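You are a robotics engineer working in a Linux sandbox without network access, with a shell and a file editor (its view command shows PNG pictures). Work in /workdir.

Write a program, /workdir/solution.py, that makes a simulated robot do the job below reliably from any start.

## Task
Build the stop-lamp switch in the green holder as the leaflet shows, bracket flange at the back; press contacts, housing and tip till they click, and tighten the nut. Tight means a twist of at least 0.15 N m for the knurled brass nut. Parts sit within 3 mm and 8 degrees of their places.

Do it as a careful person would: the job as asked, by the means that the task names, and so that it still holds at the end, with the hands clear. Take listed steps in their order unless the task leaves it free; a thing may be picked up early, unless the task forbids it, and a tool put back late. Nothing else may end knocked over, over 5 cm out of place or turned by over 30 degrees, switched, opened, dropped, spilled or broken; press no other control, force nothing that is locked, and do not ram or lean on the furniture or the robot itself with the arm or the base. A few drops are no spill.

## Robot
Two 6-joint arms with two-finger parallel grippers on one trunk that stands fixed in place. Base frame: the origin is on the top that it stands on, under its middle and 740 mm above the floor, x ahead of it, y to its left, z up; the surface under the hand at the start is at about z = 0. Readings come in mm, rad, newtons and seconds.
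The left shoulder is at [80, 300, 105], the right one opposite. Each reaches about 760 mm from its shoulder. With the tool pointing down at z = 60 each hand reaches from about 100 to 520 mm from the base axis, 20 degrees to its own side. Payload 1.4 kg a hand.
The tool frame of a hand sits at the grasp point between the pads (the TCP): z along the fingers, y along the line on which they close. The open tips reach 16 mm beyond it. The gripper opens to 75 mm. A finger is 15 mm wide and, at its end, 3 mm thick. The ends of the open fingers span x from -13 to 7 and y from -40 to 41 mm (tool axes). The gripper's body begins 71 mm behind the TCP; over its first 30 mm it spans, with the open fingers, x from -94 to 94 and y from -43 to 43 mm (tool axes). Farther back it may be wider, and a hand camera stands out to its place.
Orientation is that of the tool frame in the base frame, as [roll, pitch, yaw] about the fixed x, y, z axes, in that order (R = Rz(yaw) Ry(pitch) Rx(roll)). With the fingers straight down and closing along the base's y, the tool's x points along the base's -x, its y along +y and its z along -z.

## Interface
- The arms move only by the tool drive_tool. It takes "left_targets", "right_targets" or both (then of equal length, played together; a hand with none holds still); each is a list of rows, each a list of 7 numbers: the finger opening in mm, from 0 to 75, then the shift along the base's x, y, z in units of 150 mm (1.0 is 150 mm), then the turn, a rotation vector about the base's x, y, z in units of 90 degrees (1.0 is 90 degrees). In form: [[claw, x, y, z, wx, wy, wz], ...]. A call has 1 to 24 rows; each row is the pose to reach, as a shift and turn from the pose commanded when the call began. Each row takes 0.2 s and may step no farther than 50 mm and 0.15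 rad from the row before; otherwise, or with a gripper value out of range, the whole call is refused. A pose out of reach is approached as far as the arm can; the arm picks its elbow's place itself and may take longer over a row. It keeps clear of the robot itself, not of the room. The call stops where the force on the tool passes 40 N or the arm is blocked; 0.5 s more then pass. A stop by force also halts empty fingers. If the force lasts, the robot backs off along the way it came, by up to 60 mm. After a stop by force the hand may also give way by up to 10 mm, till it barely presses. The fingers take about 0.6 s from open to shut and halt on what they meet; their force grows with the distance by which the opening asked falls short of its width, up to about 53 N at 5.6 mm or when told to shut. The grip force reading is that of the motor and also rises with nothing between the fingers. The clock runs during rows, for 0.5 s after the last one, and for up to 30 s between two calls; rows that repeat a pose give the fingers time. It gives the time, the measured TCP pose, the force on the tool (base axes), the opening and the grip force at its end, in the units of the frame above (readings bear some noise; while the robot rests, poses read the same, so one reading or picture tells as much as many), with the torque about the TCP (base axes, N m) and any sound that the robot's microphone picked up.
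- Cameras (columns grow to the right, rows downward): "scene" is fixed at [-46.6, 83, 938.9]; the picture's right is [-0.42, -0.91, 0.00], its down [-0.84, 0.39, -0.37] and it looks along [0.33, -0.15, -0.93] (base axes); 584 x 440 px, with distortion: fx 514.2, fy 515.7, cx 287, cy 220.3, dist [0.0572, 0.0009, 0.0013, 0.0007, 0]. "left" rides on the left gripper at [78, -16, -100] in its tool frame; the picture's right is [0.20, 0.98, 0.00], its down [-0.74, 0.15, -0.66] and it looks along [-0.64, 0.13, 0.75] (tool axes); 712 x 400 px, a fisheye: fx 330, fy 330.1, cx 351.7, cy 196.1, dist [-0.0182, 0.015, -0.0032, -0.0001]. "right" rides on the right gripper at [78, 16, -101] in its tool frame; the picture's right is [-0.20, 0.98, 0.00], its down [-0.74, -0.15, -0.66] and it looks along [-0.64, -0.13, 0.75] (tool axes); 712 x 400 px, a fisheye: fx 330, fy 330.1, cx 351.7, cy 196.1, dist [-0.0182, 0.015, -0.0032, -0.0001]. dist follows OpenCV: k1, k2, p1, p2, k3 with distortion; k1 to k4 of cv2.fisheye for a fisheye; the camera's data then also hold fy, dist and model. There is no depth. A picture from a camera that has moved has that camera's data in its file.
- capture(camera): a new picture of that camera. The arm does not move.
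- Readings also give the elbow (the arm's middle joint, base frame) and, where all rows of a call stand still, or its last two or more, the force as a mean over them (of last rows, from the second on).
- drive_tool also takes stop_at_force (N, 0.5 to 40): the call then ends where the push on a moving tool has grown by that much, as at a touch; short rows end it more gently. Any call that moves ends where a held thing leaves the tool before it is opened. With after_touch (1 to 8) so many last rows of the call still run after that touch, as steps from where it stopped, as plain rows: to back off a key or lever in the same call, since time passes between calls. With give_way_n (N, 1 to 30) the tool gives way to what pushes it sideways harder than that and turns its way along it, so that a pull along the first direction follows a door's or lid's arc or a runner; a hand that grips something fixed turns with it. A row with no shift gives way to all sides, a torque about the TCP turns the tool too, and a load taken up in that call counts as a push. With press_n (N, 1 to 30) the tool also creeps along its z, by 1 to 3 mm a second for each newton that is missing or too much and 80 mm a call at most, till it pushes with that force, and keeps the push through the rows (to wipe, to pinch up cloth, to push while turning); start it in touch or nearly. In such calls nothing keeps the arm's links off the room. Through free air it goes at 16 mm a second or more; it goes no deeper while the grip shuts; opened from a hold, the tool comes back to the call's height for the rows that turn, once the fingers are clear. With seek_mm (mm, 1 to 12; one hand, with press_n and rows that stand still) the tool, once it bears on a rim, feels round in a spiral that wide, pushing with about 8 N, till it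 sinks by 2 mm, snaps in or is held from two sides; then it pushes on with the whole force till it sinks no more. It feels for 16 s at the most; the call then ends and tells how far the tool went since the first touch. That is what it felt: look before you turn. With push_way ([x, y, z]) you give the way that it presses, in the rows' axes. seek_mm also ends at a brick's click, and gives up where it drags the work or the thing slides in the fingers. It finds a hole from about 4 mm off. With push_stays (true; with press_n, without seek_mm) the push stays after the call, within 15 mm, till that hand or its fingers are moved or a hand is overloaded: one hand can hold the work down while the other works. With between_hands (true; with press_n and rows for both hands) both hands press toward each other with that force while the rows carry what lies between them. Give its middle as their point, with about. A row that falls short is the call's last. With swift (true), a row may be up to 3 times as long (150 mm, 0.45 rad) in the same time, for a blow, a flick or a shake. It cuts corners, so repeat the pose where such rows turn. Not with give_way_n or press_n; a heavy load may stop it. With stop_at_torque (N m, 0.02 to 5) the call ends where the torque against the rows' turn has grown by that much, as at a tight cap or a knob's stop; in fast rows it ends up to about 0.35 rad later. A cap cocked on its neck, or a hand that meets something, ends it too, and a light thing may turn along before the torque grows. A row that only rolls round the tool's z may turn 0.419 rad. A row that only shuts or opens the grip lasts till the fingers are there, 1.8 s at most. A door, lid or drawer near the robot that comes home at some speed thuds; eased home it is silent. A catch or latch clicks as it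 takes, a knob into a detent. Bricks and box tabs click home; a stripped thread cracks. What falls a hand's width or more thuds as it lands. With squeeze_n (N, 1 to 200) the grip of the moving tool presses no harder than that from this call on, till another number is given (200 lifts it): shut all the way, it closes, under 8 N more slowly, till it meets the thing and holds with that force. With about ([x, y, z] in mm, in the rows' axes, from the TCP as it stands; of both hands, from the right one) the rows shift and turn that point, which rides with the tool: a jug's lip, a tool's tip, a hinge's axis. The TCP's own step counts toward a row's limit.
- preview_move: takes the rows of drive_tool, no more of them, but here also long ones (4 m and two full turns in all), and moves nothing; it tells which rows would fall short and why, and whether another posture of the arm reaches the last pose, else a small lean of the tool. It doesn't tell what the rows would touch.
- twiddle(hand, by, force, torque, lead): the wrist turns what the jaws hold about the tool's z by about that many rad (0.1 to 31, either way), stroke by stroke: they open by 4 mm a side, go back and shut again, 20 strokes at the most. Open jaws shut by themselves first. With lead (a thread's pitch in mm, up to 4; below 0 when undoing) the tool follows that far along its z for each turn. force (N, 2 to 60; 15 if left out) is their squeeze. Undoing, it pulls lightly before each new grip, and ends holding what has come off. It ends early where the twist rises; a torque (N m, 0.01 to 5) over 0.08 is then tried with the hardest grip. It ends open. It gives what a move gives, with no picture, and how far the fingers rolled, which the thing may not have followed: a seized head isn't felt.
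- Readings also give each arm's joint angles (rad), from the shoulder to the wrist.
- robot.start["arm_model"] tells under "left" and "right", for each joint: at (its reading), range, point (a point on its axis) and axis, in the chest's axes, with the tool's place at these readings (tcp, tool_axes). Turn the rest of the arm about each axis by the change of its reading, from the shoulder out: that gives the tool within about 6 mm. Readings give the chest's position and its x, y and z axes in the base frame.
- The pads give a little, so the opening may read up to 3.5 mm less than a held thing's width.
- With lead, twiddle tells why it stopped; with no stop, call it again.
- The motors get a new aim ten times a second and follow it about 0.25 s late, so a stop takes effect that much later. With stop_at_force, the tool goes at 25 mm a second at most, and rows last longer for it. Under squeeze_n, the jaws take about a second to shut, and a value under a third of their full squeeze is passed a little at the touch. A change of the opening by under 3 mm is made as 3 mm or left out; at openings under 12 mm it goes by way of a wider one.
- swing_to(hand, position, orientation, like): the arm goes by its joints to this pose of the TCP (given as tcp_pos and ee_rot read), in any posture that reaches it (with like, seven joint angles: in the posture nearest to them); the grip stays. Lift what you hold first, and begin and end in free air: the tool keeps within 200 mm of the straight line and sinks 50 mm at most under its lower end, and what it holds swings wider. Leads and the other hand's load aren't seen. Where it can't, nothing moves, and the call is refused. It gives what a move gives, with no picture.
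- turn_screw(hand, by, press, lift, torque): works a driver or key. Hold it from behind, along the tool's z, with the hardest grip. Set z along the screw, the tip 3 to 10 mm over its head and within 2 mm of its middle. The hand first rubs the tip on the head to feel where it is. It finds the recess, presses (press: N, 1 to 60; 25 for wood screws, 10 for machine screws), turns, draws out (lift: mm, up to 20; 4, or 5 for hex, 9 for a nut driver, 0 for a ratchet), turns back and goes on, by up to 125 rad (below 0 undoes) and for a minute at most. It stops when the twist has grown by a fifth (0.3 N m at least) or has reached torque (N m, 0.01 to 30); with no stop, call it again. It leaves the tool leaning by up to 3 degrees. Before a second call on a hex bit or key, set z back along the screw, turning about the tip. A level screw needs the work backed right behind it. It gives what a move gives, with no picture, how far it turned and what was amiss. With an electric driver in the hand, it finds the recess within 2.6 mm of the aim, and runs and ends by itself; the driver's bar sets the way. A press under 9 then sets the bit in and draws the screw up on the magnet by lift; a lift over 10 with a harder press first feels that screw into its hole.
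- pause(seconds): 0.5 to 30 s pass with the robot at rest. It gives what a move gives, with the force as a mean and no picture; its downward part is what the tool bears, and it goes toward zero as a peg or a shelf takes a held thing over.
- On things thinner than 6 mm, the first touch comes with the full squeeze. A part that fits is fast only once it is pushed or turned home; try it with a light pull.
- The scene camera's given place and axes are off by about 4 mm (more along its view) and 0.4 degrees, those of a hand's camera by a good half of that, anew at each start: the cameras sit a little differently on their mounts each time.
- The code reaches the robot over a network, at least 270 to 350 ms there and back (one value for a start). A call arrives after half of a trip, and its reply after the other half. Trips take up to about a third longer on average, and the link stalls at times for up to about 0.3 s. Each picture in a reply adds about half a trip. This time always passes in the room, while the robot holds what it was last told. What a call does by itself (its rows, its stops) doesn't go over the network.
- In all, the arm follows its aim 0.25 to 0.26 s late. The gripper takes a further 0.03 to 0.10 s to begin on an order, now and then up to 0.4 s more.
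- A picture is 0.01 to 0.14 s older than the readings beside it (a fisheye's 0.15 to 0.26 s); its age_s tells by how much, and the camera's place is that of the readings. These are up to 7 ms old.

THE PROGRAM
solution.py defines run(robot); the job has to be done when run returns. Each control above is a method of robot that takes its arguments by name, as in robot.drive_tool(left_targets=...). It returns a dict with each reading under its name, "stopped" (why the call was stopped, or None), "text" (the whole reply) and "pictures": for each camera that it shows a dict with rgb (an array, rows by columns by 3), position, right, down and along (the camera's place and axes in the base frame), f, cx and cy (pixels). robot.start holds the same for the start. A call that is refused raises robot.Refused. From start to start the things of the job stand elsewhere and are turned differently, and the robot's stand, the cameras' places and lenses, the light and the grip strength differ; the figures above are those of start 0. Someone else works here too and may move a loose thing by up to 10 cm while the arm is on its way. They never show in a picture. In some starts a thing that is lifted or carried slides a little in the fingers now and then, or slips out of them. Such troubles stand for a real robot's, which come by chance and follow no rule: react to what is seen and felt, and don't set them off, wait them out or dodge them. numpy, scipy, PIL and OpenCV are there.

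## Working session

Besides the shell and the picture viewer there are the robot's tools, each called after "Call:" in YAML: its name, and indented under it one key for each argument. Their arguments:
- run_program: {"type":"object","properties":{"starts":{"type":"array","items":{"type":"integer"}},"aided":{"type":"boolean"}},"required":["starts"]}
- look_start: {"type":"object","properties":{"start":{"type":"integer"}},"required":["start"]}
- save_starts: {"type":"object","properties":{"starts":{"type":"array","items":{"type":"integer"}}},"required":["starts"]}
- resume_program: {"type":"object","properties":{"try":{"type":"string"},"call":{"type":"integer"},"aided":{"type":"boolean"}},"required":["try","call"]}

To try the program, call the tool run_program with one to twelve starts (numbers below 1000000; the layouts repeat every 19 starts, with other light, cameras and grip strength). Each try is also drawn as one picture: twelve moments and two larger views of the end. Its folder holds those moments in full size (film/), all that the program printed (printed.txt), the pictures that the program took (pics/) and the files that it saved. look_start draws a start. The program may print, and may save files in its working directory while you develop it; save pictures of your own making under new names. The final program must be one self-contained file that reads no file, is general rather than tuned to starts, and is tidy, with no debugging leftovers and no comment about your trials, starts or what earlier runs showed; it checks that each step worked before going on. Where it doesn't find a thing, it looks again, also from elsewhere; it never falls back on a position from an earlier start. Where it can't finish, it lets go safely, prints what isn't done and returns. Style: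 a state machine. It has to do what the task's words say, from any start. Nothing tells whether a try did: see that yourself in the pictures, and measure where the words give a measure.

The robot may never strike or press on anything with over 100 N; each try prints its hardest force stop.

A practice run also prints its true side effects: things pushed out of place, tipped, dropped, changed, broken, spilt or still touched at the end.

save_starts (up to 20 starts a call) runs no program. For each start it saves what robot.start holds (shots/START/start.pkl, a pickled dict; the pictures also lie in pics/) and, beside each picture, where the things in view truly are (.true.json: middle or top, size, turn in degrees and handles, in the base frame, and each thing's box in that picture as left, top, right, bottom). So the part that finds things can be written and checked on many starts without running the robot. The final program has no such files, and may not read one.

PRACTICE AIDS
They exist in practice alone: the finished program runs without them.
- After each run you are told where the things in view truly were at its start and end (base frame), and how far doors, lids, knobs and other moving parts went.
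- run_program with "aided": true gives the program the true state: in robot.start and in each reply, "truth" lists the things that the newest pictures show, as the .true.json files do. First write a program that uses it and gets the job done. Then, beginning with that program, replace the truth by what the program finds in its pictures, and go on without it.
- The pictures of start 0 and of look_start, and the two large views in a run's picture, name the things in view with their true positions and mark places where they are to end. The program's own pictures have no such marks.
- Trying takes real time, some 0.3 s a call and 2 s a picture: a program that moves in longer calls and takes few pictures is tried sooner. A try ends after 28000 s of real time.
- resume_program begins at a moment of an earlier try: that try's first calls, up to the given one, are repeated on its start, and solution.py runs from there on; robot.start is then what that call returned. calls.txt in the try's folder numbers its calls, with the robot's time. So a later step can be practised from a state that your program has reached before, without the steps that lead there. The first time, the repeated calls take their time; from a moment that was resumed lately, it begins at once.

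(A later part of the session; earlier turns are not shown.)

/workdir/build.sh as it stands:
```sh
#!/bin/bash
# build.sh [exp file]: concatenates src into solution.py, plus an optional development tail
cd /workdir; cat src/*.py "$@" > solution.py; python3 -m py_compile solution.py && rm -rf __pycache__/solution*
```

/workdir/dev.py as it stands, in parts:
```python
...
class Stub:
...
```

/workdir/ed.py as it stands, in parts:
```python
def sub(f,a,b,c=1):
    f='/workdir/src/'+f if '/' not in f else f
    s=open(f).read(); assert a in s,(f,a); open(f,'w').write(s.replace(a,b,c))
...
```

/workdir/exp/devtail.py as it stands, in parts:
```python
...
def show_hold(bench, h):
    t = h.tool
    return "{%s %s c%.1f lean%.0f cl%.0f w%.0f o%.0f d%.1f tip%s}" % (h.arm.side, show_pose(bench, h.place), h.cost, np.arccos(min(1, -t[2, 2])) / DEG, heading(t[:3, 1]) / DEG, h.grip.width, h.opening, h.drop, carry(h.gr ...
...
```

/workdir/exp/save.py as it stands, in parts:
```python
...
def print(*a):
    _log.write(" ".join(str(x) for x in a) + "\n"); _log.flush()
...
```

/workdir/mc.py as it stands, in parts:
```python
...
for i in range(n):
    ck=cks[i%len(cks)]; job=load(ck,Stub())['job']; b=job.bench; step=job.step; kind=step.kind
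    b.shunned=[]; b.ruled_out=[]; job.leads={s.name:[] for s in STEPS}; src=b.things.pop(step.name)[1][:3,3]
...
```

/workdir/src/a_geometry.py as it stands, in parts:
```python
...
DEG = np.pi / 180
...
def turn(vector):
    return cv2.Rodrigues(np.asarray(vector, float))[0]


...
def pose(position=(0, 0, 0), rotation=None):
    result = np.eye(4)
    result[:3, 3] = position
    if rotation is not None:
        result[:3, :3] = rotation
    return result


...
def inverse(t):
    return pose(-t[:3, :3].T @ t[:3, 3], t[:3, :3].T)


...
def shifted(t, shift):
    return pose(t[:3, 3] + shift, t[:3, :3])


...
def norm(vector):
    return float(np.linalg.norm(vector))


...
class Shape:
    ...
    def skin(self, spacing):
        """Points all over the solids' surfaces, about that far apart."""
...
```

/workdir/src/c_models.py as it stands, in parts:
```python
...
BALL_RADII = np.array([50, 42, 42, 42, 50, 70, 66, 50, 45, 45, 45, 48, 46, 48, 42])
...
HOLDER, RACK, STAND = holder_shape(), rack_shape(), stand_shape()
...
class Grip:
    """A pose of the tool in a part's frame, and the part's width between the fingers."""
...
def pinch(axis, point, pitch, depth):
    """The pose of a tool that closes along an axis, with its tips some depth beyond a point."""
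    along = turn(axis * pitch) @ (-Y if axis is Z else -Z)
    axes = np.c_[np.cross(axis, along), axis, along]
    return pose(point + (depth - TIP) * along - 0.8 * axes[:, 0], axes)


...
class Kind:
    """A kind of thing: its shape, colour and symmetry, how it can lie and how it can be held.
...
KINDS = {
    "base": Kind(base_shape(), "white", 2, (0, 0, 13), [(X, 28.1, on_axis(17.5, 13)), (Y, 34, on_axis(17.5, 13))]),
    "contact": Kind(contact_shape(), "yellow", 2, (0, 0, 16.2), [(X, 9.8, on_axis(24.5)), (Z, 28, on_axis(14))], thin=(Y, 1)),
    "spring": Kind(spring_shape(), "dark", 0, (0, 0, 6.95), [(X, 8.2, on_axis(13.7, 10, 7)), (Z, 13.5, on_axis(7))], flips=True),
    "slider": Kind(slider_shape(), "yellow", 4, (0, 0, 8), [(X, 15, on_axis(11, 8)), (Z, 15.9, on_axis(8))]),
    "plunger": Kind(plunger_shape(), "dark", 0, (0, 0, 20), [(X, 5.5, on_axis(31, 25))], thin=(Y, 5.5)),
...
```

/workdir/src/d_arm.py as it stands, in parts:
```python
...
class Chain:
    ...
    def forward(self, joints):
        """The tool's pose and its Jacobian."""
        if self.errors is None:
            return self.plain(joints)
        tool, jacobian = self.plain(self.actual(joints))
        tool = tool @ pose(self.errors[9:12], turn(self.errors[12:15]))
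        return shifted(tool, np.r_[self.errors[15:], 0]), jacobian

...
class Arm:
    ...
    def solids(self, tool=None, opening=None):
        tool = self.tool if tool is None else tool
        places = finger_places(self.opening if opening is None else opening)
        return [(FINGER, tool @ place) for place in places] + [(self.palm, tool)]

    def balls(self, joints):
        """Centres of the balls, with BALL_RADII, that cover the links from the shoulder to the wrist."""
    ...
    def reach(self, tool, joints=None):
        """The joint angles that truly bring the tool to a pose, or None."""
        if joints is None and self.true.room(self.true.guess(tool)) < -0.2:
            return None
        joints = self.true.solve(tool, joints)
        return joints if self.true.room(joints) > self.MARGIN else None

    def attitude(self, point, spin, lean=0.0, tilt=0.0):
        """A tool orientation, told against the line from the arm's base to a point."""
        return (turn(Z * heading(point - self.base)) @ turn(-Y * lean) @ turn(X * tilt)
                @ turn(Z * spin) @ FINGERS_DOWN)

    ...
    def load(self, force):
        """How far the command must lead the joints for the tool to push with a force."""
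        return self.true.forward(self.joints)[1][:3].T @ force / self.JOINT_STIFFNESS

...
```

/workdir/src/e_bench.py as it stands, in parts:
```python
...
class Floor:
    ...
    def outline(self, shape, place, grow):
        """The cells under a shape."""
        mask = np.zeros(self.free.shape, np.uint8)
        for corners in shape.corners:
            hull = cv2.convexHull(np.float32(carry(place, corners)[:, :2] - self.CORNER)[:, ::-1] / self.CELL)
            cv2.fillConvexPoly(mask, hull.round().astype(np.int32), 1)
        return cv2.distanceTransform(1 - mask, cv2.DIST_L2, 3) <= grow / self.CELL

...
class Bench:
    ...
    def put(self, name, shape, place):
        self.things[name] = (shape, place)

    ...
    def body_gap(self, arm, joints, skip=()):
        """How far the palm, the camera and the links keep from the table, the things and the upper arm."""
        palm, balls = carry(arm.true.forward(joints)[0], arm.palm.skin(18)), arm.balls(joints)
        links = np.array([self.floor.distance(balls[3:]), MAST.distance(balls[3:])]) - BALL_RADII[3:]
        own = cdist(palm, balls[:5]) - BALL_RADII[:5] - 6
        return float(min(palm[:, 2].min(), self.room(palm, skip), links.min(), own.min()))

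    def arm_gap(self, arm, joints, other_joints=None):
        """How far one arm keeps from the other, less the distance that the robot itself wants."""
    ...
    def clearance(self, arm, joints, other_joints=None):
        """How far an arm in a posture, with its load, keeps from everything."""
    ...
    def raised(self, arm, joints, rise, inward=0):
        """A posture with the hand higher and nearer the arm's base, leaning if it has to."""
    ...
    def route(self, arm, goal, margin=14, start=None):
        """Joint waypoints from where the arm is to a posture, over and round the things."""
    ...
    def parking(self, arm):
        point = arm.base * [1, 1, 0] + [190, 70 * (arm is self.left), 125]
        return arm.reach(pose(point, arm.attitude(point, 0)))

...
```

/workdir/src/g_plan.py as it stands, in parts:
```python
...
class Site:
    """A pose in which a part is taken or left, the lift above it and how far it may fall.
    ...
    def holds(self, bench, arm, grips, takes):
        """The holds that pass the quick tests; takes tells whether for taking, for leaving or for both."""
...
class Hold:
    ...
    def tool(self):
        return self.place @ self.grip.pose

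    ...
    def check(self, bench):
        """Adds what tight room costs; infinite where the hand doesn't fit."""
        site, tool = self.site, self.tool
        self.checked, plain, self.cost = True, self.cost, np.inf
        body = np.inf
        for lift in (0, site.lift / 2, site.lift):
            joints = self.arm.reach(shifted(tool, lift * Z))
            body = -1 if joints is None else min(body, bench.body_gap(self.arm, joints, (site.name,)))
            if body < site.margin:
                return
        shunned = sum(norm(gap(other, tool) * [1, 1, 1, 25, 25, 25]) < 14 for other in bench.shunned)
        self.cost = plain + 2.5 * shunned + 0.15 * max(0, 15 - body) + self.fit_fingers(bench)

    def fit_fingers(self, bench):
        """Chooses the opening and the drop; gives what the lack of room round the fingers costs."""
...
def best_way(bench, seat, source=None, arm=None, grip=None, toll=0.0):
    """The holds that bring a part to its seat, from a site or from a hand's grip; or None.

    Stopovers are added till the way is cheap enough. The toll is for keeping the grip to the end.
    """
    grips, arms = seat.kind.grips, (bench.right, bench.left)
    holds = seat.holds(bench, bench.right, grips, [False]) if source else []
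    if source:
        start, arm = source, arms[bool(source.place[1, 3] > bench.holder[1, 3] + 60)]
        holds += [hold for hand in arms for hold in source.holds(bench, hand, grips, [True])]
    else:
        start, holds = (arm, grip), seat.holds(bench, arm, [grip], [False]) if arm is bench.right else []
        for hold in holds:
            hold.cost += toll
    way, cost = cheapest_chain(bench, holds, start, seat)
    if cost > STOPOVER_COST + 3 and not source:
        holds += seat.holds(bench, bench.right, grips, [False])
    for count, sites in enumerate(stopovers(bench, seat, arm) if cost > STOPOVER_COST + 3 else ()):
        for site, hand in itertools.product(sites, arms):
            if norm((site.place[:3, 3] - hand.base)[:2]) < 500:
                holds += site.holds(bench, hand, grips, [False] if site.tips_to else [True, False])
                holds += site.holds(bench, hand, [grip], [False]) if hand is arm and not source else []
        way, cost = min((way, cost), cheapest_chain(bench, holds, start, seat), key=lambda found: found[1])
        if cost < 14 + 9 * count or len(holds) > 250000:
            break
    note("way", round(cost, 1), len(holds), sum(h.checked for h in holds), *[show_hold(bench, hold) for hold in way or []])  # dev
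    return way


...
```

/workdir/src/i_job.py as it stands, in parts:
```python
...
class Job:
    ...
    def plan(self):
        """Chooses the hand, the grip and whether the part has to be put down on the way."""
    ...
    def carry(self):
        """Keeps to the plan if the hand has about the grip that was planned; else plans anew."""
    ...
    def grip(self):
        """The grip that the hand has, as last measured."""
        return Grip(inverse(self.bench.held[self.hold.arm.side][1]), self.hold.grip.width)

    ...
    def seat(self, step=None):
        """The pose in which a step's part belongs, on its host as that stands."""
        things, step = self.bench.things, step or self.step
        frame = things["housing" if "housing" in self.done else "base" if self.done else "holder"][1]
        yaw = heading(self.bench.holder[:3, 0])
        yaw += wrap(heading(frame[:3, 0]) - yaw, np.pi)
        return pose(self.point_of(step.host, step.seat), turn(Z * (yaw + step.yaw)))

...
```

View /workdir/v/a.png

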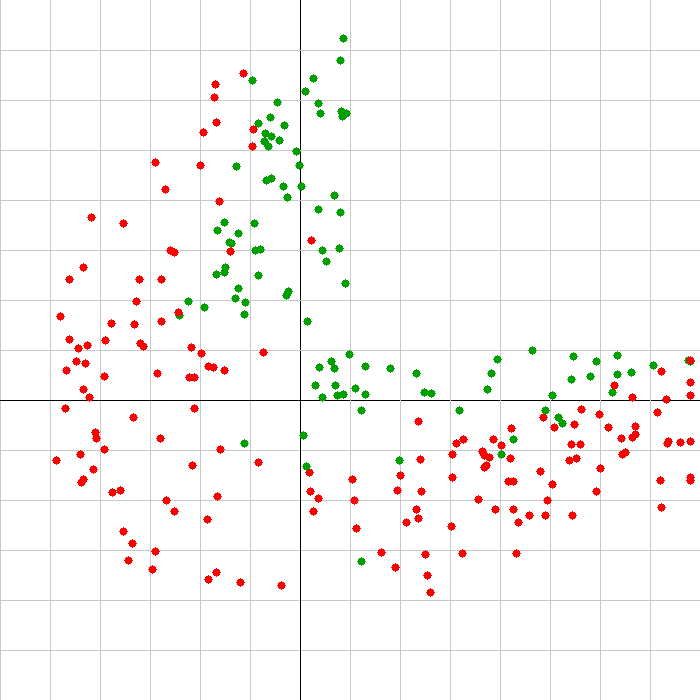

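```bash
cd /workdir && cat src/h_setup.py; cat ed.py; grep -n "parking" src/*.py
```

```text
# ---------------------------------------------------------------------------- looking about

class Trouble(Exception):
    """A step could not be done."""


CALIBRATION_LOOKS = [(255, 0, 0, 0, 0), (230, 50, 0, 0, 0.3), (200, 95, 0, 0, 0), (205, 20, 20, 5, -0.4),
                     (205, -45, 0, 0, -0.3), (200, -95, 0, 0, 0), (205, -20, -18, 5, 0.4), (200, 0, 0, 22, 0)]


def fit_mounts(bench):
    """Draws both hands back and finds their cameras' seats from the open and the narrow fingers."""
    for arm in (bench.right, bench.left):
        views = [(View(bench.robot.start["pictures"][arm.side]), arm.opening)]
        arm.grip = 14.0
        arm.travel([bench.parking(arm)])
        views.append((arm.look(), arm.opening))
        score = arm.fit_mount(views)
        note(arm.side, "mount", round(score, 2), arm.mount[:3, 3].round(2))  # dev


def calibrate(bench, arm):
    """Looks at the holder from many postures to learn the arm's errors; gives the pictures."""
    views = []
    for distance, spin, tilt, lean, aside in CALIBRATION_LOOKS:
        goal = bench.outlook(arm, carry(bench.holder, 15 * Z), distance, spin * DEG * arm.sign,
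                             tilt * DEG, lean * DEG, (aside, -0.22, 1))
        if goal is not None and bench.go(arm, goal):
            view = bench.look(arm)
            if (len(arm.sightings) > 3 and register(bench, view)) or register(bench, view, rough=True):
                views.append(view)
    return views


def look_at(bench, arm, target, distance, spins, sights):
    """A picture of a place on the table, or None if the hand can't get a view of it."""
    for sight, spin in itertools.product(sights, spins):
        goal = bench.outlook(arm, target, distance, spin * DEG * arm.sign, sight=sight)
        if goal is not None and bench.go(arm, goal):
            view = bench.look(arm)
            register(bench, view)
            return view
    return None


def sweep(bench, arm, shift=0):
    """Yields pictures of the arm's half of the table."""
    for index, y in enumerate((-270, -140, -10) if arm is bench.right else (120, 250)):
        for x in (130, 260, 390)[::1 if index % 2 == 0 else -1]:
            target = np.array([x + shift, bench.holder[1, 3] + y - shift, 0])
            target[0] = max(target[0], arm.base[0] + np.sqrt(max(0, 160 ** 2 - (target[1] - arm.base[1]) ** 2)))
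            spins = (60, 100, 0, -60) if x < 200 else (0, 50, -50, 100)
            view = look_at(bench, arm, target, 225, spins[::-1] if shift else spins, [(0, -0.17, 1)])
            if view is not None:
                yield view


def look_round(bench, point, distance, turned=0):
    """Yields pictures of a place from two sides, taken by the hand that is better placed for it."""
    arms = sorted((bench.right, bench.left), key=lambda arm: norm(point - arm.base) - 90 * arm.sign)
    for side in (1, -1):
        spins = side * np.roll((45, 80, 15, 120), -turned)
        for sights, arm in itertools.product(([(0, -0.3, 1)], [(0.55, -0.1, 1), (-0.55, -0.1, 1)]), arms):
            view = look_at(bench, arm, point, distance, spins, sights)
            if view is not None:
                yield view
                break


def inspect(bench, kind, name, place, view, turned):
    """Looks closely at what may be a part in a view, however it lies; its score and its pose."""
    point = carry(place, kind.centre)
    views = (list(look_round(bench, point, 185, turned)) + [view])[:2]
    found = [sighting(bench, views, kind, name, point, lambda finder: finder.best(kind.rests))]
    found += [at_home(bench, views, kind, name, home) for home in homes(bench, kind)
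              if norm(carry(home, kind.centre) - point) < 15]
    score, place = max(found, key=lambda f: f[0])
    if len(views) == 2 and 0.2 < score < 0.75 and bench.distance(carry(place, kind.corners), (name,)) < 8:
        tilted_score, tilted = leaning(bench, views, kind, name, carry(place, kind.centre))
        note("leaning", round(score, 2), round(tilted_score, 2), show_pose(bench, tilted))  # dev
        if tilted_score > score + 0.09:
            score, place = tilted_score - 0.03, tilted
    note("inspect", name, round(score, 2), place is not None and show_pose(bench, place))  # dev
    if place is not None: snap(Dev.job, views, [(kind.shape, place)])  # dev
    return score, place


def search(bench, kind, name, leads):
    """Looks for a part at some leads and round the first, then all over the table; its pose, or None.

    The longer the search lasts, the less clear a sighting has to be.
    """
    right, left = bench.right, bench.left
    right.grip = left.grip = 14.0
    beside = [lead + way for lead in leads[:1] for way in (70 * X, -70 * X, 70 * Y, -70 * Y)]
    rounds = [look_round(bench, spot * [1, 1, 0], 250) for spot in leads + beside]
    sweeps = [sweep(bench, arm, shift) for shift in (0, 50) for arm in (right, left)]
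    inspected, best = 9 * bench.ruled_out, (0.0, None)
    for count, view in enumerate(itertools.chain(*rounds[:-2], *sweeps[:2], *rounds[-2:], *sweeps[2:])):
        for score, place in locate(bench, [view], kind, name, kind.rests)[:3]:
            centre = carry(place, kind.centre)
            expected = any(norm(centre - lead) < 15 for lead in leads[:1])
            visits = sum(norm(centre - other) < 12 for other in inspected)
            if score > (0.56 + 0.06 * visits if visits else 0.28 if expected else 0.42):
                inspected.append(centre)
                score, place = inspect(bench, kind, name, place, view, visits)
                best = max(best, (score + 0.08 * expected, place), key=lambda found: found[0])
                if best[0] > 0.6:
                    break
        if best[0] > max(0.45, 0.6 - 0.007 * count):
            return best[1]
    return None
def sub(f,a,b,c=1):
    f='/workdir/src/'+f if '/' not in f else f
    s=open(f).read(); assert a in s,(f,a); open(f,'w').write(s.replace(a,b,c))
def between(f,a,b,new):
    f='/workdir/src/'+f if '/' not in f else f
    s=open(f).read(); i=s.index(a); j=s.index(b,i+1) if b else len(s); open(f,'w').write(s[:i]+new+s[j:])
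src/e_bench.py:226:        if path is None and np.abs(other.joints - self.parking(other)).max() > 0.15:
src/e_bench.py:227:            aside = self.route(other, self.parking(other), 8) or self.route(other, self.parking(other), 2)
src/e_bench.py:237:    def parking(self, arm):
src/e_bench.py:249:                    if self.clearance(arm, joints, self.parking(self.other(arm))) > 16:
src/h_setup.py:18:        arm.travel([bench.parking(arm)])
src/i_job.py:96:                bench.go(arm, bench.parking(arm))
src/i_job.py:335:        bench.go(bench.left, bench.parking(bench.left), 8)
src/i_job.py:390:                arm.travel([bench.parking(arm)])
src/i_job.py:438:                bench.go(arm, bench.parking(arm))
```

```bash
cd /workdir && cat > t4.py <<'EOF'
from dev import *
def J(r,pat,i=0):
    job=load(sorted(glob.glob(f'runs/{r}/ck/*{pat}.pkl'))[i],Stub())['job']
    for a in (job.bench.left,job.bench.right): a.true.limits=a.true.limits.copy();a.true.limits[2,0]=0.7
    return job
job=J('025_start47','housing_plan');b=job.bench;st=job.step;job.plan();h=job.hold;r=b.right
for x,z,lean in ((190,125,0),(190,250,0),(170,300,20),(200,350,35),(200,400,50),(170,420,55),(230,450,65)):
    p=r.base*[1,1,0]+[x,0,z];q=r.reach(pose(p,r.attitude(p,0,lean*DEG)))
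    print(x,z,lean,q, q is not None and ([round(b.arm_gap(h.arm,h.arm.reach(shifted(h.tool,lift*Z)),q)) for lift in (0,26,50)],round(b.body_gap(r,q)),r.balls(q)[5].round()))
EOF
python3 t4.py
```

```text
way 10.6 10272 157 {left <-158.5 -171.7 0.0 t0 y-52> c2.3 lean37 cl38 w34 o43 d0.0 tip[ 3.4  0.  21.9]} {left <-166.1 0.6 -0.0 t0 y0> c8.2 lean38 cl90 w34 o39 d0.0 tip[ 3.4  0.  21.9]} {right <-166.1 0.6 -0.0 t0 y-180> c0.0 lean0 cl180 w28 o37 d0.0 tip[ 0.  -0.8 20.5]} {right <0.3 -0.3 24.8 t0 y-180> c0.0 lean0 cl180 w28 o33 d0.0 tip[ 0.  -0.8 20.5]}
190 125 0 [-0.02 -0.19  1.99  1.3   1.56 -0.06] ([-33, -29, -26], 29, array([  45., -295.,  364.]))
190 250 0 None False
170 300 20 None False
200 350 35 None False
200 400 50 None False
170 420 55 None False
230 450 65 [-0.05 -0.32  0.88  1.4   1.51 -0.06] ([-22, -13, -9], 60, array([  12., -293.,  355.]))
```

```bash
cd /workdir && cat > t4.py <<'EOF'
from dev import *
import dev
def J(r,pat,i=0):
    job=load(sorted(glob.glob(f'runs/{r}/ck/*{pat}.pkl'))[i],Stub())['job']
    for a in (job.bench.left,job.bench.right): a.true.limits=a.true.limits.copy();a.true.limits[2,0]=0.7
    return job
job=J('025_start47','housing_plan');b=job.bench;st=job.step;r=b.right;l=b.left
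site=Site('housing',st.kind,b.things['housing'][1],26)
q=np.array([-0.1,-0.6,1.5,1.0,1.56,0]);print(r.true.forward(q)[0][:3,3],r.balls(q)[5],b.body_gap(r,q))
seen=set()
for h in site.holds(b,l,st.kind.grips,[True]):
    if h.attitude in seen: continue
    seen.add(h.attitude);ql=l.reach(h.tool)
    if ql is None: continue
    hand=np.vstack([carry(p,s.skin(18)) for s,p in l.solids(h.tool)]);D=cdist(hand,r.balls(q))-BALL_RADII
    i,j=np.unravel_index(D.argmin(),D.shape)
    print(show_hold(b,h),ql.round(2),round(b.body_gap(l,ql,('housing',))),round(b.arm_gap(l,ql,q)),round(b.arm_gap(l,ql,b.parking(r))),carry(inverse(h.tool),hand[i]).round(),j)
EOF
python3 t4.py
```

```text
[ 306.61 -317.9   386.73] [ -53.43 -282.8   322.06] 60.0
{left <-158.5 -171.7 0.0 t0 y128> c2.4 lean37 cl128 w28 o36 d0.0 tip[ 0.   2.1 20.9]} [1.16 1.   0.93 0.99 0.96 1.88] -1 24 -17 [ 97.   2. -86.] 0
{left <-158.5 -171.7 0.0 t0 y128> c3.2 lean45 cl128 w28 o36 d0.0 tip[ 0.   2.6 21.3]} [1.14 0.99 1.03 0.87 0.83 1.88] -6 39 -3 [ 97.   2. -86.] 0
{left <-158.5 -171.7 0.0 t0 y-52> c4.7 lean52 cl-52 w28 o36 d0.0 tip[ 0.  -4.1 22.9]} [ 1.22  0.96  0.9   0.88  0.74 -1.09] -2 25 -58 [-57.  -9. -38.] 0
{left <-158.5 -171.7 0.0 t0 y-52> c4.4 lean52 cl38 w34 o42 d0.0 tip[ 4.1  0.  22.9]} [1.53 0.63 1.56 0.1  2.06 0.41] 8 -24 -24 [-80. -54. -56.] 0
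{left <-158.5 -171.7 0.0 t0 y-52> c3.2 lean45 cl38 w34 o42 d0.0 tip[ 3.7  0.  22.4]} [1.5  0.69 1.38 0.35 1.99 0.45] 16 -22 -27 [-80. -54. -56.] 0
{left <-158.5 -171.7 0.0 t0 y-52> c2.2 lean37 cl38 w34 o42 d0.0 tip[ 3.4  0.  21.9]} [1.48 0.79 1.15 0.6  1.92 0.47] 15 -21 -33 [-60. -50. -73.] 0
{left <-158.5 -171.7 0.0 t0 y-52> c2.0 lean30 cl38 w34 o42 d0.0 tip[ 2.9  0.  21.5]} [1.46 0.93 0.85 0.88 1.85 0.49] 13 -20 -48 [-26. -50. -83.] 0
```

```bash
cd /workdir && cat > t4.py <<'EOF'
from dev import *
def J(r,pat,i=0):
    job=load(sorted(glob.glob(f'runs/{r}/ck/*{pat}.pkl'))[i],Stub())['job']
    for a in (job.bench.left,job.bench.right): a.true.limits=a.true.limits.copy();a.true.limits[2,0]=0.7
    return job
job=J('025_start47','housing_plan');b=job.bench;f=b.floor
im=np.dstack([f.free*120+60,np.clip(f.heights*3,0,255),f.small*200]).astype(np.uint8)
for n,(s,p) in b.things.items(): im[f.outline(s,p,0)]=255
cv2.imwrite('v/a.png',cv2.resize(im[::-1,::-1],None,fx=4,fy=4,interpolation=cv2.INTER_NEAREST))
EOF
python3 t4.py; sed -n 70,272p src/c_models.py
```

```text
def base_shape():
    shape = Shape(1.2).box(14, 25.9, 0, 12, "white", rims=(0,)).box(28.1, 34, 12, 14, "white")
    shape.box(24.2, 30.1, 14, 18.2, "white", rims=(1,)).cone(5.3, 5.3, 18.2, 26, "white", rims=(0,))
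    shape.cone(5.3, 3, 26, 28, "white", rims=())
    return shape.rim(9.4, 4.5, 18.2, (0, 9)).rim(9.4, 4.5, 18.2, (0, -9))


def contact_shape():
    side = [(4.9, 28), (4.9, 16.2), (3.05, 16.2), (3.05, 0)]
    shape = Shape(0.8).sheet(side + [(-x, z) for x, z in side[::-1]] + side[:1], 1)
    shape.sheet([(1.5 * np.cos(a), 23.7 + 1.5 * np.sin(a)) for a in np.linspace(0, 2 * np.pi, 11)], 1)
    for half, low, high in ((4.9, 16.2, 28), (3.05, 0, 16.2)):
        shape.solid(list(itertools.product((-half, half), (-0.5, 0.5), (low, high))), "yellow")
    return shape


def spring_shape():
    return Shape(0.8).cone(8.2, 8.2, 0.2, 13.7, "dark")


def slider_shape():
    return Shape(1).box(15, 15, 0, 15.9, "yellow").ring(7.1, 15.9).ring(9.6, 0).rim(15, 15, 5.5).rim(15, 15, 8.9)


def plunger_shape():
    shape = Shape(1).cone(4.4, 4.4, 0, 6.5, "dark", rims=(0,)).cone(10.8, 10.8, 6.5, 8.2, "dark")
    return shape.cone(5.5, 5.5, 8.2, 39.5, "dark", rims=()).cone(5.5, 3.6, 39.5, 41, "dark", rims=(1,))


def housing_shape():
    shape = Shape(1.3).box(28.2, 34.1, 0, 34.9, "blue").cone(11.6, 11.6, 34.9, 49.5, "grey", rims=(0,))
    shape.cone(11.6, 9.75, 49.5, 51, "grey", rims=(1,)).ring(5.9, 51).rim(24.6, 30.5, 0)
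    for y in (-14.9, 14.9):
        shape.box(16.2, 2, 34.9, 36.6, "blue", (0, y), rims=(1,))
    return shape


def bracket_shape():
    """The origin lies under the hole; the flange hangs down on the +x side."""
    profile = [(-14, 0), (-14, 2), (18, 2), (18, -20.1), (16, -20.1), (16, 0), (-14, 0)]
    shape = Shape(1.2).ring(12, 2)
    for y in (-13, 13):
        shape.path([(x, y, z) for x, z in profile])
    for x, z in profile[:5]:
        shape.line((x, -13, z), (x, 13, z))
    shape.solid(list(itertools.product((-14, 18), (-13, 13), (0, 2))), "yellow")
    return shape.solid(list(itertools.product((16, 18), (-13, 13), (-20.1, 2))), "yellow")


def washer_shape():
    return Shape(1.2).cone(23.8, 23.8, 0, 2, "grey").ring(12.5, 2)


def nut_shape():
    return Shape(1.2).cone(23.9, 23.9, 0, 8.8, "yellow").ring(11.7, 8.8)


def tip_shape():
    shape = Shape(1).cone(13.2, 13.2, 0, 10.5, "red", rims=(0,)).ring(6, 0)
    return shape.cone(13.2, 11.2, 10.5, 11.6, "red", rims=(1,))


class Grip:
    """A pose of the tool in a part's frame, and the part's width between the fingers."""

    def __init__(self, place, width, cost=0.0):
        self.pose, self.width, self.cost = place, width, cost

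    def near(self, other):
        return (norm(carry(self.pose, TIP * Z) - carry(other.pose, TIP * Z)) < 3
                and angle_between(self.pose[:3, 2], other.pose[:3, 2]) < 7 * DEG)


def pinch(axis, point, pitch, depth):
    """The pose of a tool that closes along an axis, with its tips some depth beyond a point."""
    along = turn(axis * pitch) @ (-Y if axis is Z else -Z)
    axes = np.c_[np.cross(axis, along), axis, along]
    return pose(point + (depth - TIP) * along - 0.8 * axes[:, 0], axes)


def skim(axis, point, pitch, up, thickness):
    """A pinch on a flat thing, with the fingers' lowest corner down on the surface that it lies on."""
    tool = pinch(axis, point, pitch, 0)
    outline = carry(tool, FINGER_OUTLINE)
    heights = outline @ up - (outline @ up).min()
    middle = outline[heights < thickness].mean(axis=0)
    return shifted(tool, point - middle + up * (heights[heights < thickness].mean() + 0.1 - thickness / 2))


class Kind:
    """A kind of thing: its shape, colour and symmetry, how it can lie and how it can be held.

    A pinch is a closing axis, the width along it and the points, best first, to close on.
    A thin thing has a direction and its thickness in that direction.
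    """

    def __init__(self, shape, tint, fold, centre, pinches=(), flips=False, thin=None):
        self.shape, self.tint, self.fold, self.flips = shape, tint, fold, flips
        self.centre = np.array(centre, float)
        self.corners = np.vstack(shape.corners)
        self.size = 2 * np.linalg.norm(self.corners - self.centre, axis=1).max()
        self.rests = [rest for rest in self.find_rests() if self.steadiness(rest) > (1 if shape.sheets else 0.09)]
        pitches = np.arange(-24, 24) * 7.5 * DEG
        self.grips = [Grip(pinch(axis, point, pitch, depth), width, 0.4 * rank + cost + 2 * (axis is Z))
                      for axis, width, points in pinches for rank, point in enumerate(points)
                      for depth, cost in ((4.5, 0), (2.5, 0.4), (0.9, 1.5)) for pitch in pitches]
        if thin is None:
            self.grips = [grip for grip in self.grips if carry(inverse(grip.pose), self.corners)[:, 2].min() < TIP - 3.3]
        else:
            across, thickness = thin
            self.grips += [Grip(skim(axis, point, pitch, up, thickness), width, 1.4 + 0.4 * rank)
                           for axis, width, points in pinches for rank, point in enumerate(points)
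                           for up in (across, -across) for pitch in pitches
                           if pinch(axis, point, pitch, 0)[:3, 2] @ up < (-0.85 if thickness < 3 else -0.6)]

    def variants(self, place):
        """The poses that are the same as this one to the eye."""
        if self.fold == 0 and abs(place[2, 2]) < 0.9:
            level = place[:3, :3].T @ np.cross(Z, place[:3, 2])
            return [place @ spun(Z, heading(level)) @ twin for twin in self.twins(2)]
        return [place @ twin for twin in self.twins(24)]

    def twins(self, steps=1):
        """The turns that leave the thing looking the same; a round one has as many as asked."""
        count = self.fold or steps
        turns = [spun(Z, 2 * np.pi * index / count) for index in range(count)]
        over = pose(self.centre) @ spun(X, np.pi) @ pose(-self.centre)
        return turns + [over @ t for t in turns] * self.flips

    def find_rests(self):
        """Poses on the plane z = 0 that the thing keeps, the most upright first."""
        hull = ConvexHull(self.corners).equations
        depths = -(hull[:, :3] @ self.centre + hull[:, 3])
        downs = []
        for plane, depth in sorted(zip(hull, depths), key=lambda pair: pair[0][2]):
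            foot = self.centre + depth * plane[:3]
            stable = (hull[:, :3] @ foot + hull[:, 3]).max() < 0.01
            alike = [twin[:3, :3] @ plane[:3] for twin in self.twins(64)]
            if stable and all(angle_between(a, b) > 9 * DEG for a in alike for b, _ in downs):
                downs.append((plane[:3], depth))
        rests = []
        for down, depth in downs:
            rotation = turn_onto(down, -Z) if down[2] < 0.999 else turn(X * np.pi)
            rests.append(pose(depth * Z - rotation @ self.centre, rotation))
        return rests

    def steadiness(self, rest):
        """The tilt that a resting thing takes without falling over; a round one may roll."""
        corners = carry(rest, self.corners)
        feet = corners[corners[:, 2] < 0.25][:, :2]
        if self.fold == 0 and abs(rest[2, 2]) < 0.5:
            return np.ptp(feet, axis=0).max() / self.size
        margin = cv2.pointPolygonTest(cv2.convexHull(np.float32(feet)), (0.0, 0.0), True)
        return margin / carry(rest, self.centre)[2]

    def tilts(self, rest):
        """Poses, standing on an edge, from which the thing falls back into a rest."""
        corners, height = carry(rest, self.corners), carry(rest, self.centre)[2]
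        feet, across = corners[corners[:, 2] < 0.25], heading(rest[:3, np.abs(rest[2, :3]).argmin()])
        poses = []
        for way in (turn(Z * (across + quarter * np.pi / 2)) @ X for quarter in range(4)):
            most = min(50 * DEG, np.arctan2((feet @ way).max(), height) - 13 * DEG)
            for angle in [16 * DEG] * int(most > 25 * DEG) + [most] * int(most > 8 * DEG):
                tilted = spun(np.cross(Z, way), angle) @ rest
                poses.append(shifted(tilted, -carry(tilted, self.corners)[:, 2].min() * Z))
        return poses

    def play(self, place, tilt):
        """How far a resting thing may be tilted and turned from a pose; a sheet stands only in a slot."""
        if self.shape.sheets and place[2, 2] > 0.9:
            return [min(tilt, 0.01)] * 2 + [0.01]
        return [tilt, tilt, 0.15 if self.fold else 0.002 + 0.13 * norm(place[:2, 2])]

    def yaws(self, rest):
        """The turns about the vertical that make a rest look different."""
        period = 2 * np.pi
        if abs(rest[2, 2]) > 0.99:
            period = period / self.fold if self.fold else 0.1
        elif self.flips:
            period = np.pi
        return np.arange(0, period - 0.01, 10 * DEG)


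def on_axis(*heights):
    return [height * Z for height in heights]


BRACKET_POINTS = [(20.3, 0, -2.5), (17, 0, -2), (19, 0, 1), (15, 0, 1), (9, 0, 1), (17, 0, -12)]
KINDS = {
    "base": Kind(base_shape(), "white", 2, (0, 0, 13), [(X, 28.1, on_axis(17.5, 13)), (Y, 34, on_axis(17.5, 13))]),
    "contact": Kind(contact_shape(), "yellow", 2, (0, 0, 16.2), [(X, 9.8, on_axis(24.5)), (Z, 28, on_axis(14))], thin=(Y, 1)),
    "spring": Kind(spring_shape(), "dark", 0, (0, 0, 6.95), [(X, 8.2, on_axis(13.7, 10, 7)), (Z, 13.5, on_axis(7))], flips=True),
    "slider": Kind(slider_shape(), "yellow", 4, (0, 0, 8), [(X, 15, on_axis(11, 8)), (Z, 15.9, on_axis(8))]),
    "plunger": Kind(plunger_shape(), "dark", 0, (0, 0, 20), [(X, 5.5, on_axis(31, 25))], thin=(Y, 5.5)),
    "housing": Kind(housing_shape(), "blue", 2, (0, 0, 22), [(X, 28.2, on_axis(25)), (Y, 34.1, on_axis(25))]),
    "bracket": Kind(bracket_shape(), "yellow", 1, (8.3, 0, -3.4),
                    [(Y, 26, BRACKET_POINTS), (-Y, 26, BRACKET_POINTS), (X, 32, [(2, 8, 1), (2, -8, 1)])]),
    "washer": Kind(washer_shape(), "grey", 0, (0, 0, 1), [(X, 23.8, on_axis(1))], flips=True, thin=(Z, 2)),
    "nut": Kind(nut_shape(), "yellow", 0, (0, 0, 4.4), [(X, 23.9, on_axis(6, 4.4)), (Z, 8.8, on_axis(4.4))], flips=True),
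    "tip": Kind(tip_shape(), "red", 0, (0, 0, 6), [(X, 13.2, on_axis(7.5, 6)), (Z, 11.6, on_axis(5.8))]),
    "rack": Kind(RACK, "grey", 2, (0, 0, 10)),
    "stand": Kind(STAND, "grey", 1, (0, 0, 5))}
```

View /workdir/v/a.png

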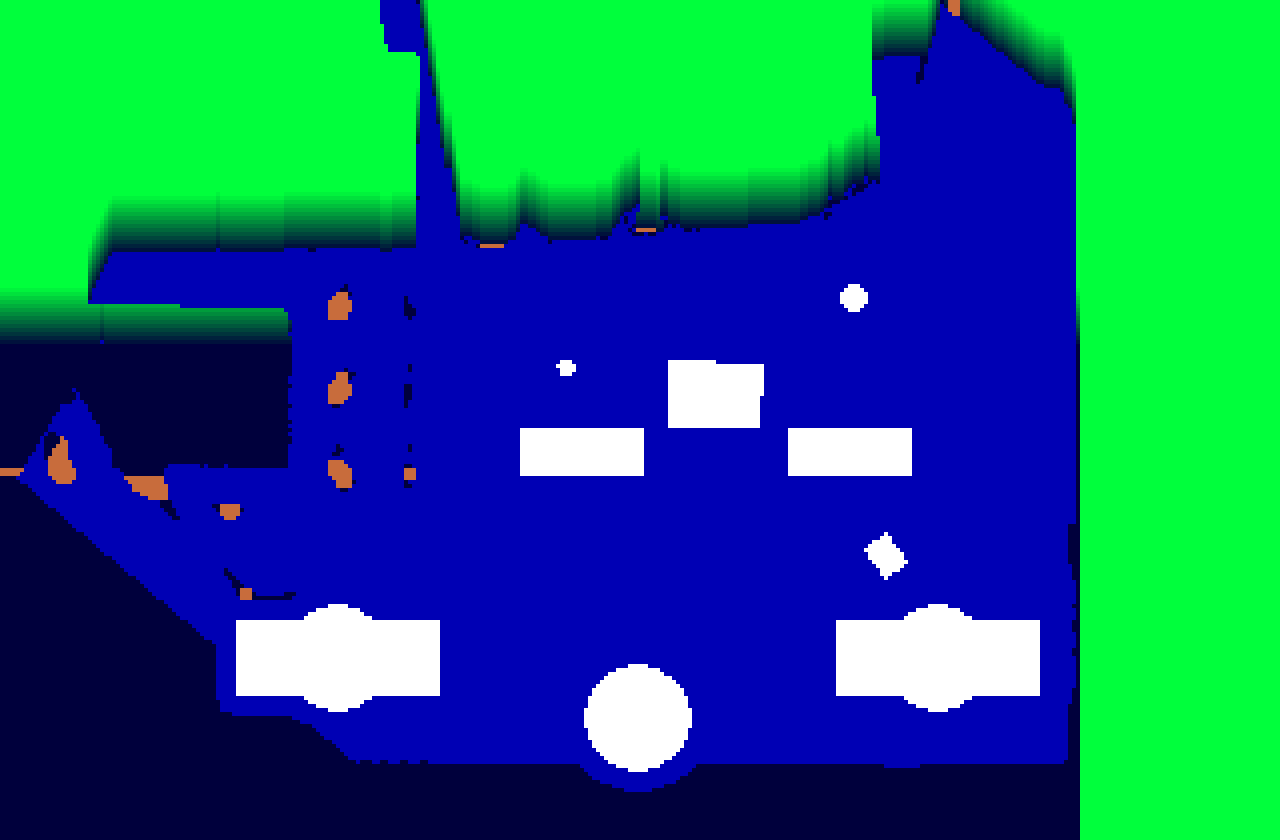

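```bash
cd /workdir
cat > p.py <<'EOF'
from ed import *
sub('e_bench.py','''        own = cdist(palm, balls[:5]) - BALL_RADII[:5] - 6
''','''        own = cdist(palm, balls[:5]) - BALL_RADII[:5] - np.where(arm.palm.skin(18)[:, :1] > 30, -3, 10)
''')
sub('g_plan.py','''            if body < site.margin:
                return
''','''            if body < site.margin:
                return
        other = bench.other(self.arm)
        if norm(tool[:3, 3] - other.base) < 380 and bench.arm_gap(self.arm, joints, bench.parking(other)) < 6:
            return
''')
sub('g_plan.py','''    holds = seat.holds(bench, bench.right, grips, [False]) if source else []
''','''    firm = [grip for grip in grips if grip.cost < FERRY_COST]
    holds = seat.holds(bench, bench.right, firm, [False]) if source else []
''')
sub('g_plan.py','''        holds += seat.holds(bench, bench.right, grips, [False])
''','''        holds += seat.holds(bench, bench.right, firm, [False])
''')
sub('c_models.py','''    "stand": Kind(STAND, "grey", 1, (0, 0, 5))}''','''    "stand": Kind(STAND, "grey", 1, (0, 0, 5))}

# Grips that cost this much serve only to fetch a part from a tight place, as the housing by its neck.
FERRY_COST = 6.0
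KINDS["housing"].grips += [Grip(pinch(turn(Z * yaw) @ X, 45 * Z, pitch, 4.5), 11.6, FERRY_COST)
                           for yaw in np.arange(0, 180, 15) * DEG for pitch in np.arange(-6, 7) * 7.5 * DEG]''')
sub('/workdir/mc.py',"step=job.step; kind","step=job.step; [a.true.limits.__setitem__((2,0),0.7) for a in (b.left,b.right)]; kind")
EOF
python3 p.py; cat > t4.py <<'EOF'
from dev import *
def J(r,pat,i=0):
    job=load(sorted(glob.glob(f'runs/{r}/ck/*{pat}.pkl'))[i],Stub())['job']
    for a in (job.bench.left,job.bench.right): a.true.limits=a.true.limits.copy();a.true.limits[2,0]=0.7
    return job
rng=np.random.default_rng(0)
for k in range(8):
    job=J(['025_start47','024_start28'][k%2],'housing_plan');b=job.bench;st=job.step;b.shunned=[]
    s,p=b.things['housing']
    if k>1: b.put('housing',s,pose(np.r_[159,-251,0]+np.r_[rng.uniform(-5,5,2),0],turn(Z*rng.uniform(-.2,.2))@p[:3,:3]))
    t=time.time()
    try: job.plan()
    except Trouble as e: print(e);continue
    h=job.hold;a=h.arm;over=a.reach(shifted(h.tool,26*Z));goal=b.raised(a,over,14)
    print('  ',round(time.time()-t),over.round(2),round(b.body_gap(a,a.reach(h.tool),('housing',))),round(b.clearance(a,goal)),b.route(a,goal,start=b.parking(a)) is not None)
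EOF
python3 t4.py
```

```text
way 13.3 17268 240 {right <-158.5 -171.7 0.0 t0 y-52> c7.9 lean15 cl83 w12 o21 d0.0 tip[-0.3 -0.3 40.4]} {right <-166.1 0.6 -0.0 t0 y0> c5.4 lean15 cl135 w12 o17 d0.0 tip[-0.3 -0.3 40.4]} {right <-166.1 0.6 -0.0 t0 y-180> c0.0 lean0 cl180 w28 o37 d0.0 tip[ 0.  -0.8 20.5]} {right <0.3 -0.3 24.8 t0 y-180> c0.0 lean0 cl180 w28 o33 d0.0 tip[ 0.  -0.8 20.5]}
   4 [ 0.2  -0.24  2.29  1.31  1.47  0.27] 5 21 True
way 13.2 17262 236 {right <-160.0 -172.3 -0.0 t0 y-51> c7.9 lean15 cl84 w12 o21 d0.0 tip[-0.3 -0.3 40.4]} {right <-166.7 9.5 0.0 t0 y-0> c5.4 lean15 cl135 w12 o17 d0.0 tip[-0.3 -0.3 40.4]} {right <-166.7 9.5 0.0 t0 y180> c0.0 lean0 cl180 w28 o37 d0.0 tip[ 0.  -0.8 20.5]} {right <0.5 -0.4 24.8 t0 y180> c0.0 lean0 cl180 w28 o33 d0.0 tip[ 0.  -0.8 20.5]}
   3 [ 0.21 -0.25  2.29  1.31  1.47  0.27] 5 21 True
way 13.4 17246 219 {right <-160.7 -176.7 0.0 t0 y-62> c8.0 lean15 cl88 w12 o21 d0.0 tip[-0.2 -0.3 40.4]} {right <-166.1 0.6 -0.0 t0 y0> c5.4 lean15 cl150 w12 o17 d0.0 tip[-0.2 -0.3 40.4]} {right <-166.1 0.6 -0.0 t0 y-180> c0.0 lean0 cl180 w28 o37 d0.0 tip[ 0.  -0.8 20.5]} {right <0.3 -0.3 24.8 t0 y-180> c0.0 lean0 cl180 w28 o33 d0.0 tip[ 0.  -0.8 20.5]}
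   3 [ 0.22 -0.24  2.29  1.32  1.49  0.21] 4 12 True
way 12.2 17265 146 {right <-168.7 -162.4 -0.0 t0 y138> c5.5 lean37 cl138 w28 o37 d0.0 tip[ 0.  -0.1 23.8]} {right <0.5 -0.4 24.8 t0 y-0> c6.8 lean38 cl-0 w28 o33 d0.0 tip[ 0.  -0.1 23.8]}
   2 [ 0.76  0.22  2.17  1.37  1.61 -0.1 ] 3 3 False
way 13.5 17263 235 {right <-161.1 -172.1 0.0 t0 y-51> c8.1 lean15 cl84 w12 o21 d0.0 tip[-0.3 -0.3 40.4]} {right <-166.1 0.6 -0.0 t0 y0> c5.4 lean15 cl135 w12 o17 d0.0 tip[-0.3 -0.3 40.4]} {right <-166.1 0.6 -0.0 t0 y-180> c0.0 lean0 cl180 w28 o37 d0.0 tip[ 0.  -0.8 20.5]} {right <0.3 -0.3 24.8 t0 y-180> c0.0 lean0 cl180 w28 o33 d0.0 tip[ 0.  -0.8 20.5]}
   3 [ 0.21 -0.25  2.29  1.31  1.47  0.26] 3 19 True
way 9.0 17245 108 {right <-159.5 -162.3 -0.0 t0 y117> c4.6 lean30 cl117 w28 o37 d0.0 tip[ 0.  -0.2 23.8]} {right <0.5 -0.4 24.8 t0 y-0> c4.3 lean30 cl-0 w28 o33 d0.0 tip[ 0.  -0.2 23.8]}
   3 [0.52 0.12 2.19 1.33 1.53 0.  ] 4 4 True
way 14.2 60298 313 {right <-158.5 -179.1 0.0 t0 y-46> c8.4 lean23 cl88 w12 o21 d0.0 tip[-0.7 -0.7 40.5]} {right <-166.1 0.6 -0.0 t0 y-100> c5.8 lean23 cl35 w12 o17 d0.0 tip[-0.7 -0.7 40.5]} {right <-166.1 0.6 -0.0 t0 y80> c0.0 lean0 cl80 w28 o37 d0.0 tip[ 0.  -0.8 20.5]} {right <0.3 -0.3 24.8 t0 y-180> c0.0 lean0 cl180 w28 o33 d0.0 tip[ 0.  -0.8 20.5]}
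   12 [ 0.19 -0.1   2.24  1.35  1.47  0.16] 5 9 True
way 13.8 17269 275 {right <-167.1 -161.9 -0.0 t0 y-50> c8.0 lean22 cl85 w12 o21 d0.0 tip[-0.7 -0.7 40.5]} {right <-166.7 9.5 0.0 t0 y-100> c5.8 lean23 cl35 w12 o17 d0.0 tip[-0.7 -0.7 40.5]} {right <-166.7 9.5 0.0 t0 y80> c0.0 lean0 cl80 w28 o37 d0.0 tip[ 0.  -0.8 20.5]} {right <0.5 -0.4 24.8 t0 y180> c0.0 lean0 cl180 w28 o33 d0.0 tip[ 0.  -0.8 20.5]}
   4 [ 0.24 -0.13  2.27  1.34  1.43  0.28] 7 22 True
```

```bash
cd /workdir && sed -i 's/b.route(a,goal,start=b.parking(a))/b.route(a,goal,4,start=b.parking(a))/' t4.py && python3 t4.py | grep -v "^way"; for r in runs/02[45]_start*; do grep -h "carry" $r/log.txt | grep " w28 o33\| w34 o39" | grep -o "lean[0-9]*" | tr '\n' ' '; done; echo; (timeout 500 python3 -u mc.py spring 24 > m1.log; timeout 200 python3 -u mc.py tip 20 >> m1.log) & (timeout 400 python3 -u mc.py housing 24 > m2.log;  timeout 200 python3 -u mc.py nut 20 >> m2.log); wait; cat m1.log m2.log
```

```text
   3 [ 0.2  -0.24  2.29  1.31  1.47  0.27] 5 21 True
   3 [ 0.21 -0.25  2.29  1.31  1.47  0.27] 5 21 True
   3 [ 0.22 -0.24  2.29  1.32  1.49  0.21] 4 12 True
   3 [ 0.76  0.22  2.17  1.37  1.61 -0.1 ] 3 3 True
   3 [ 0.21 -0.25  2.29  1.31  1.47  0.26] 3 19 True
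   3 [0.52 0.12 2.19 1.33 1.53 0.  ] 4 4 True
   11 [ 0.19 -0.1   2.24  1.35  1.47  0.16] 5 9 True
   3 [ 0.24 -0.13  2.27  1.34  1.43  0.28] 7 22 True
lean0 lean2 lean0 lean0 lean8 lean15 lean16 lean30 lean0 lean8 lean0 lean0 lean0 lean0 lean15 lean8 lean0 lean3 lean0 lean0 lean0 lean0 lean8 lean23 lean22 lean0 lean0 lean0 lean2 lean0 lean1 lean0 lean1 lean0 lean1 lean0 lean1 lean0 lean1 lean0 lean1 lean0 lean1 lean0 lean2 lean0 lean8 lean0 lean0 lean0 lean15 lean17 lean0 
025_start33 rest 0 <60.8 -157.7 -0.2 t0 y33> gap2 ['FAIL'] 92s
025_start34 rest 1 <17.9 54.7 4.0 t90 y-65> gap1 ['FAIL'] 24s
024_start28 rest 1 <-198.9 -263.1 4.0 t90 y154> gap23 ['FAIL'] 19s
spring [0.6, 0.86] [((0, 'F'), 1), ((0, 1), 10), ((1, 'F'), 2), ((1, 1), 1), ((1, 2), 10)]
021_start20 rest 2 <25.3 -61.6 11.6 t180 y6> gap10 ['r30>38t', 'l15>40t', 'r0>0!'] 10s
024_start29 rest 2 <5.2 -193.9 11.6 t180 y-14> gap31 ['r30>38t', 'l15>40t', 'r0>0!'] 8s
024_start31 rest 2 <12.9 95.7 11.6 t180 y-3> gap40 ['l30>38t', 'r30>25t', 'r0>0!'] 10s
025_start32 rest 2 <42.2 25.0 11.6 t180 y-9> gap4 ['r0>0', 'l30>38t', 'r30>25t', 'r0>0!'] 25s
021_start20 rest 2 <-12.5 -173.1 11.6 t180 y24> gap14 ['r30>38t', 'l15>40t', 'r0>0!'] 10s
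024_start27 rest 2 <43.1 -19.7 11.6 t180 y-167> gap5 ['r0>0', 'l30>38t', 'r37>18t', 'r0>0!'] 22s
024_start31 rest 2 <34.1 128.7 11.6 t180 y27> gap60 ['r30>38t', 'r15>40t', 'r0>0!'] 9s
025_start32 rest 2 <-66.5 15.1 11.6 t180 y91> gap28 ['l30>38t', 'r30>25t', 'r0>0!'] 10s
025_start37 rest 2 <37.7 151.5 11.6 t180 y-27> gap60 ['l30>38t', 'r30>25t', 'r0>0!'] 9s
tip [1.08, 0.61, 0.98] [((0, 1), 8), ((1, 2), 3), ((2, 3), 7), ((2, 4), 2)]
021_start20 rest 3 <-93.2 -8.6 51.0 t180 y70> gap40 ['r30>31t', 'r30>40t', 'r8>8!'] 22s
024_start28 rest 3 <-106.9 -110.1 51.0 t180 y-3> gap15 ['r30>36t', 'r30>35t', 'r0>0!'] 20s
025_start40 rest 3 <-68.0 -21.8 51.0 t180 y-13> gap10 ['r30>31t', 'l45>25t', 'r0>0!'] 22s
021_start20 rest 3 <-11.8 -83.8 51.0 t180 y-91> gap6 ['r30>31t', 'r30>40t', 'r8>8!'] 23s
024_start27 rest 3 <51.3 -164.4 51.0 t180 y-170> gap15 ['r38>23t', 'r37>33t', 'r8>8!'] 14s
housing [0.64, 0.76, 0.91, 0.16] [((0, 1), 13), ((2, 2), 6), ((3, 3), 5)]
nut [2.66, 0.39] [((0, 1), 8), ((1, 1), 10), ((1, 2), 2)]
```

```bash
cd /workdir && cp -r src bak/src_08 && ./build.sh exp/devtail.py && cat exp/cfg.py && free -m && df -h /workdir | tail -1
```

```text
               total        used        free      shared  buff/cache   available
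Mem:            3984         378        3141          13         716        3606
Swap:              0           0           0
/dev/vda        252G   25G   57G  30% /
```

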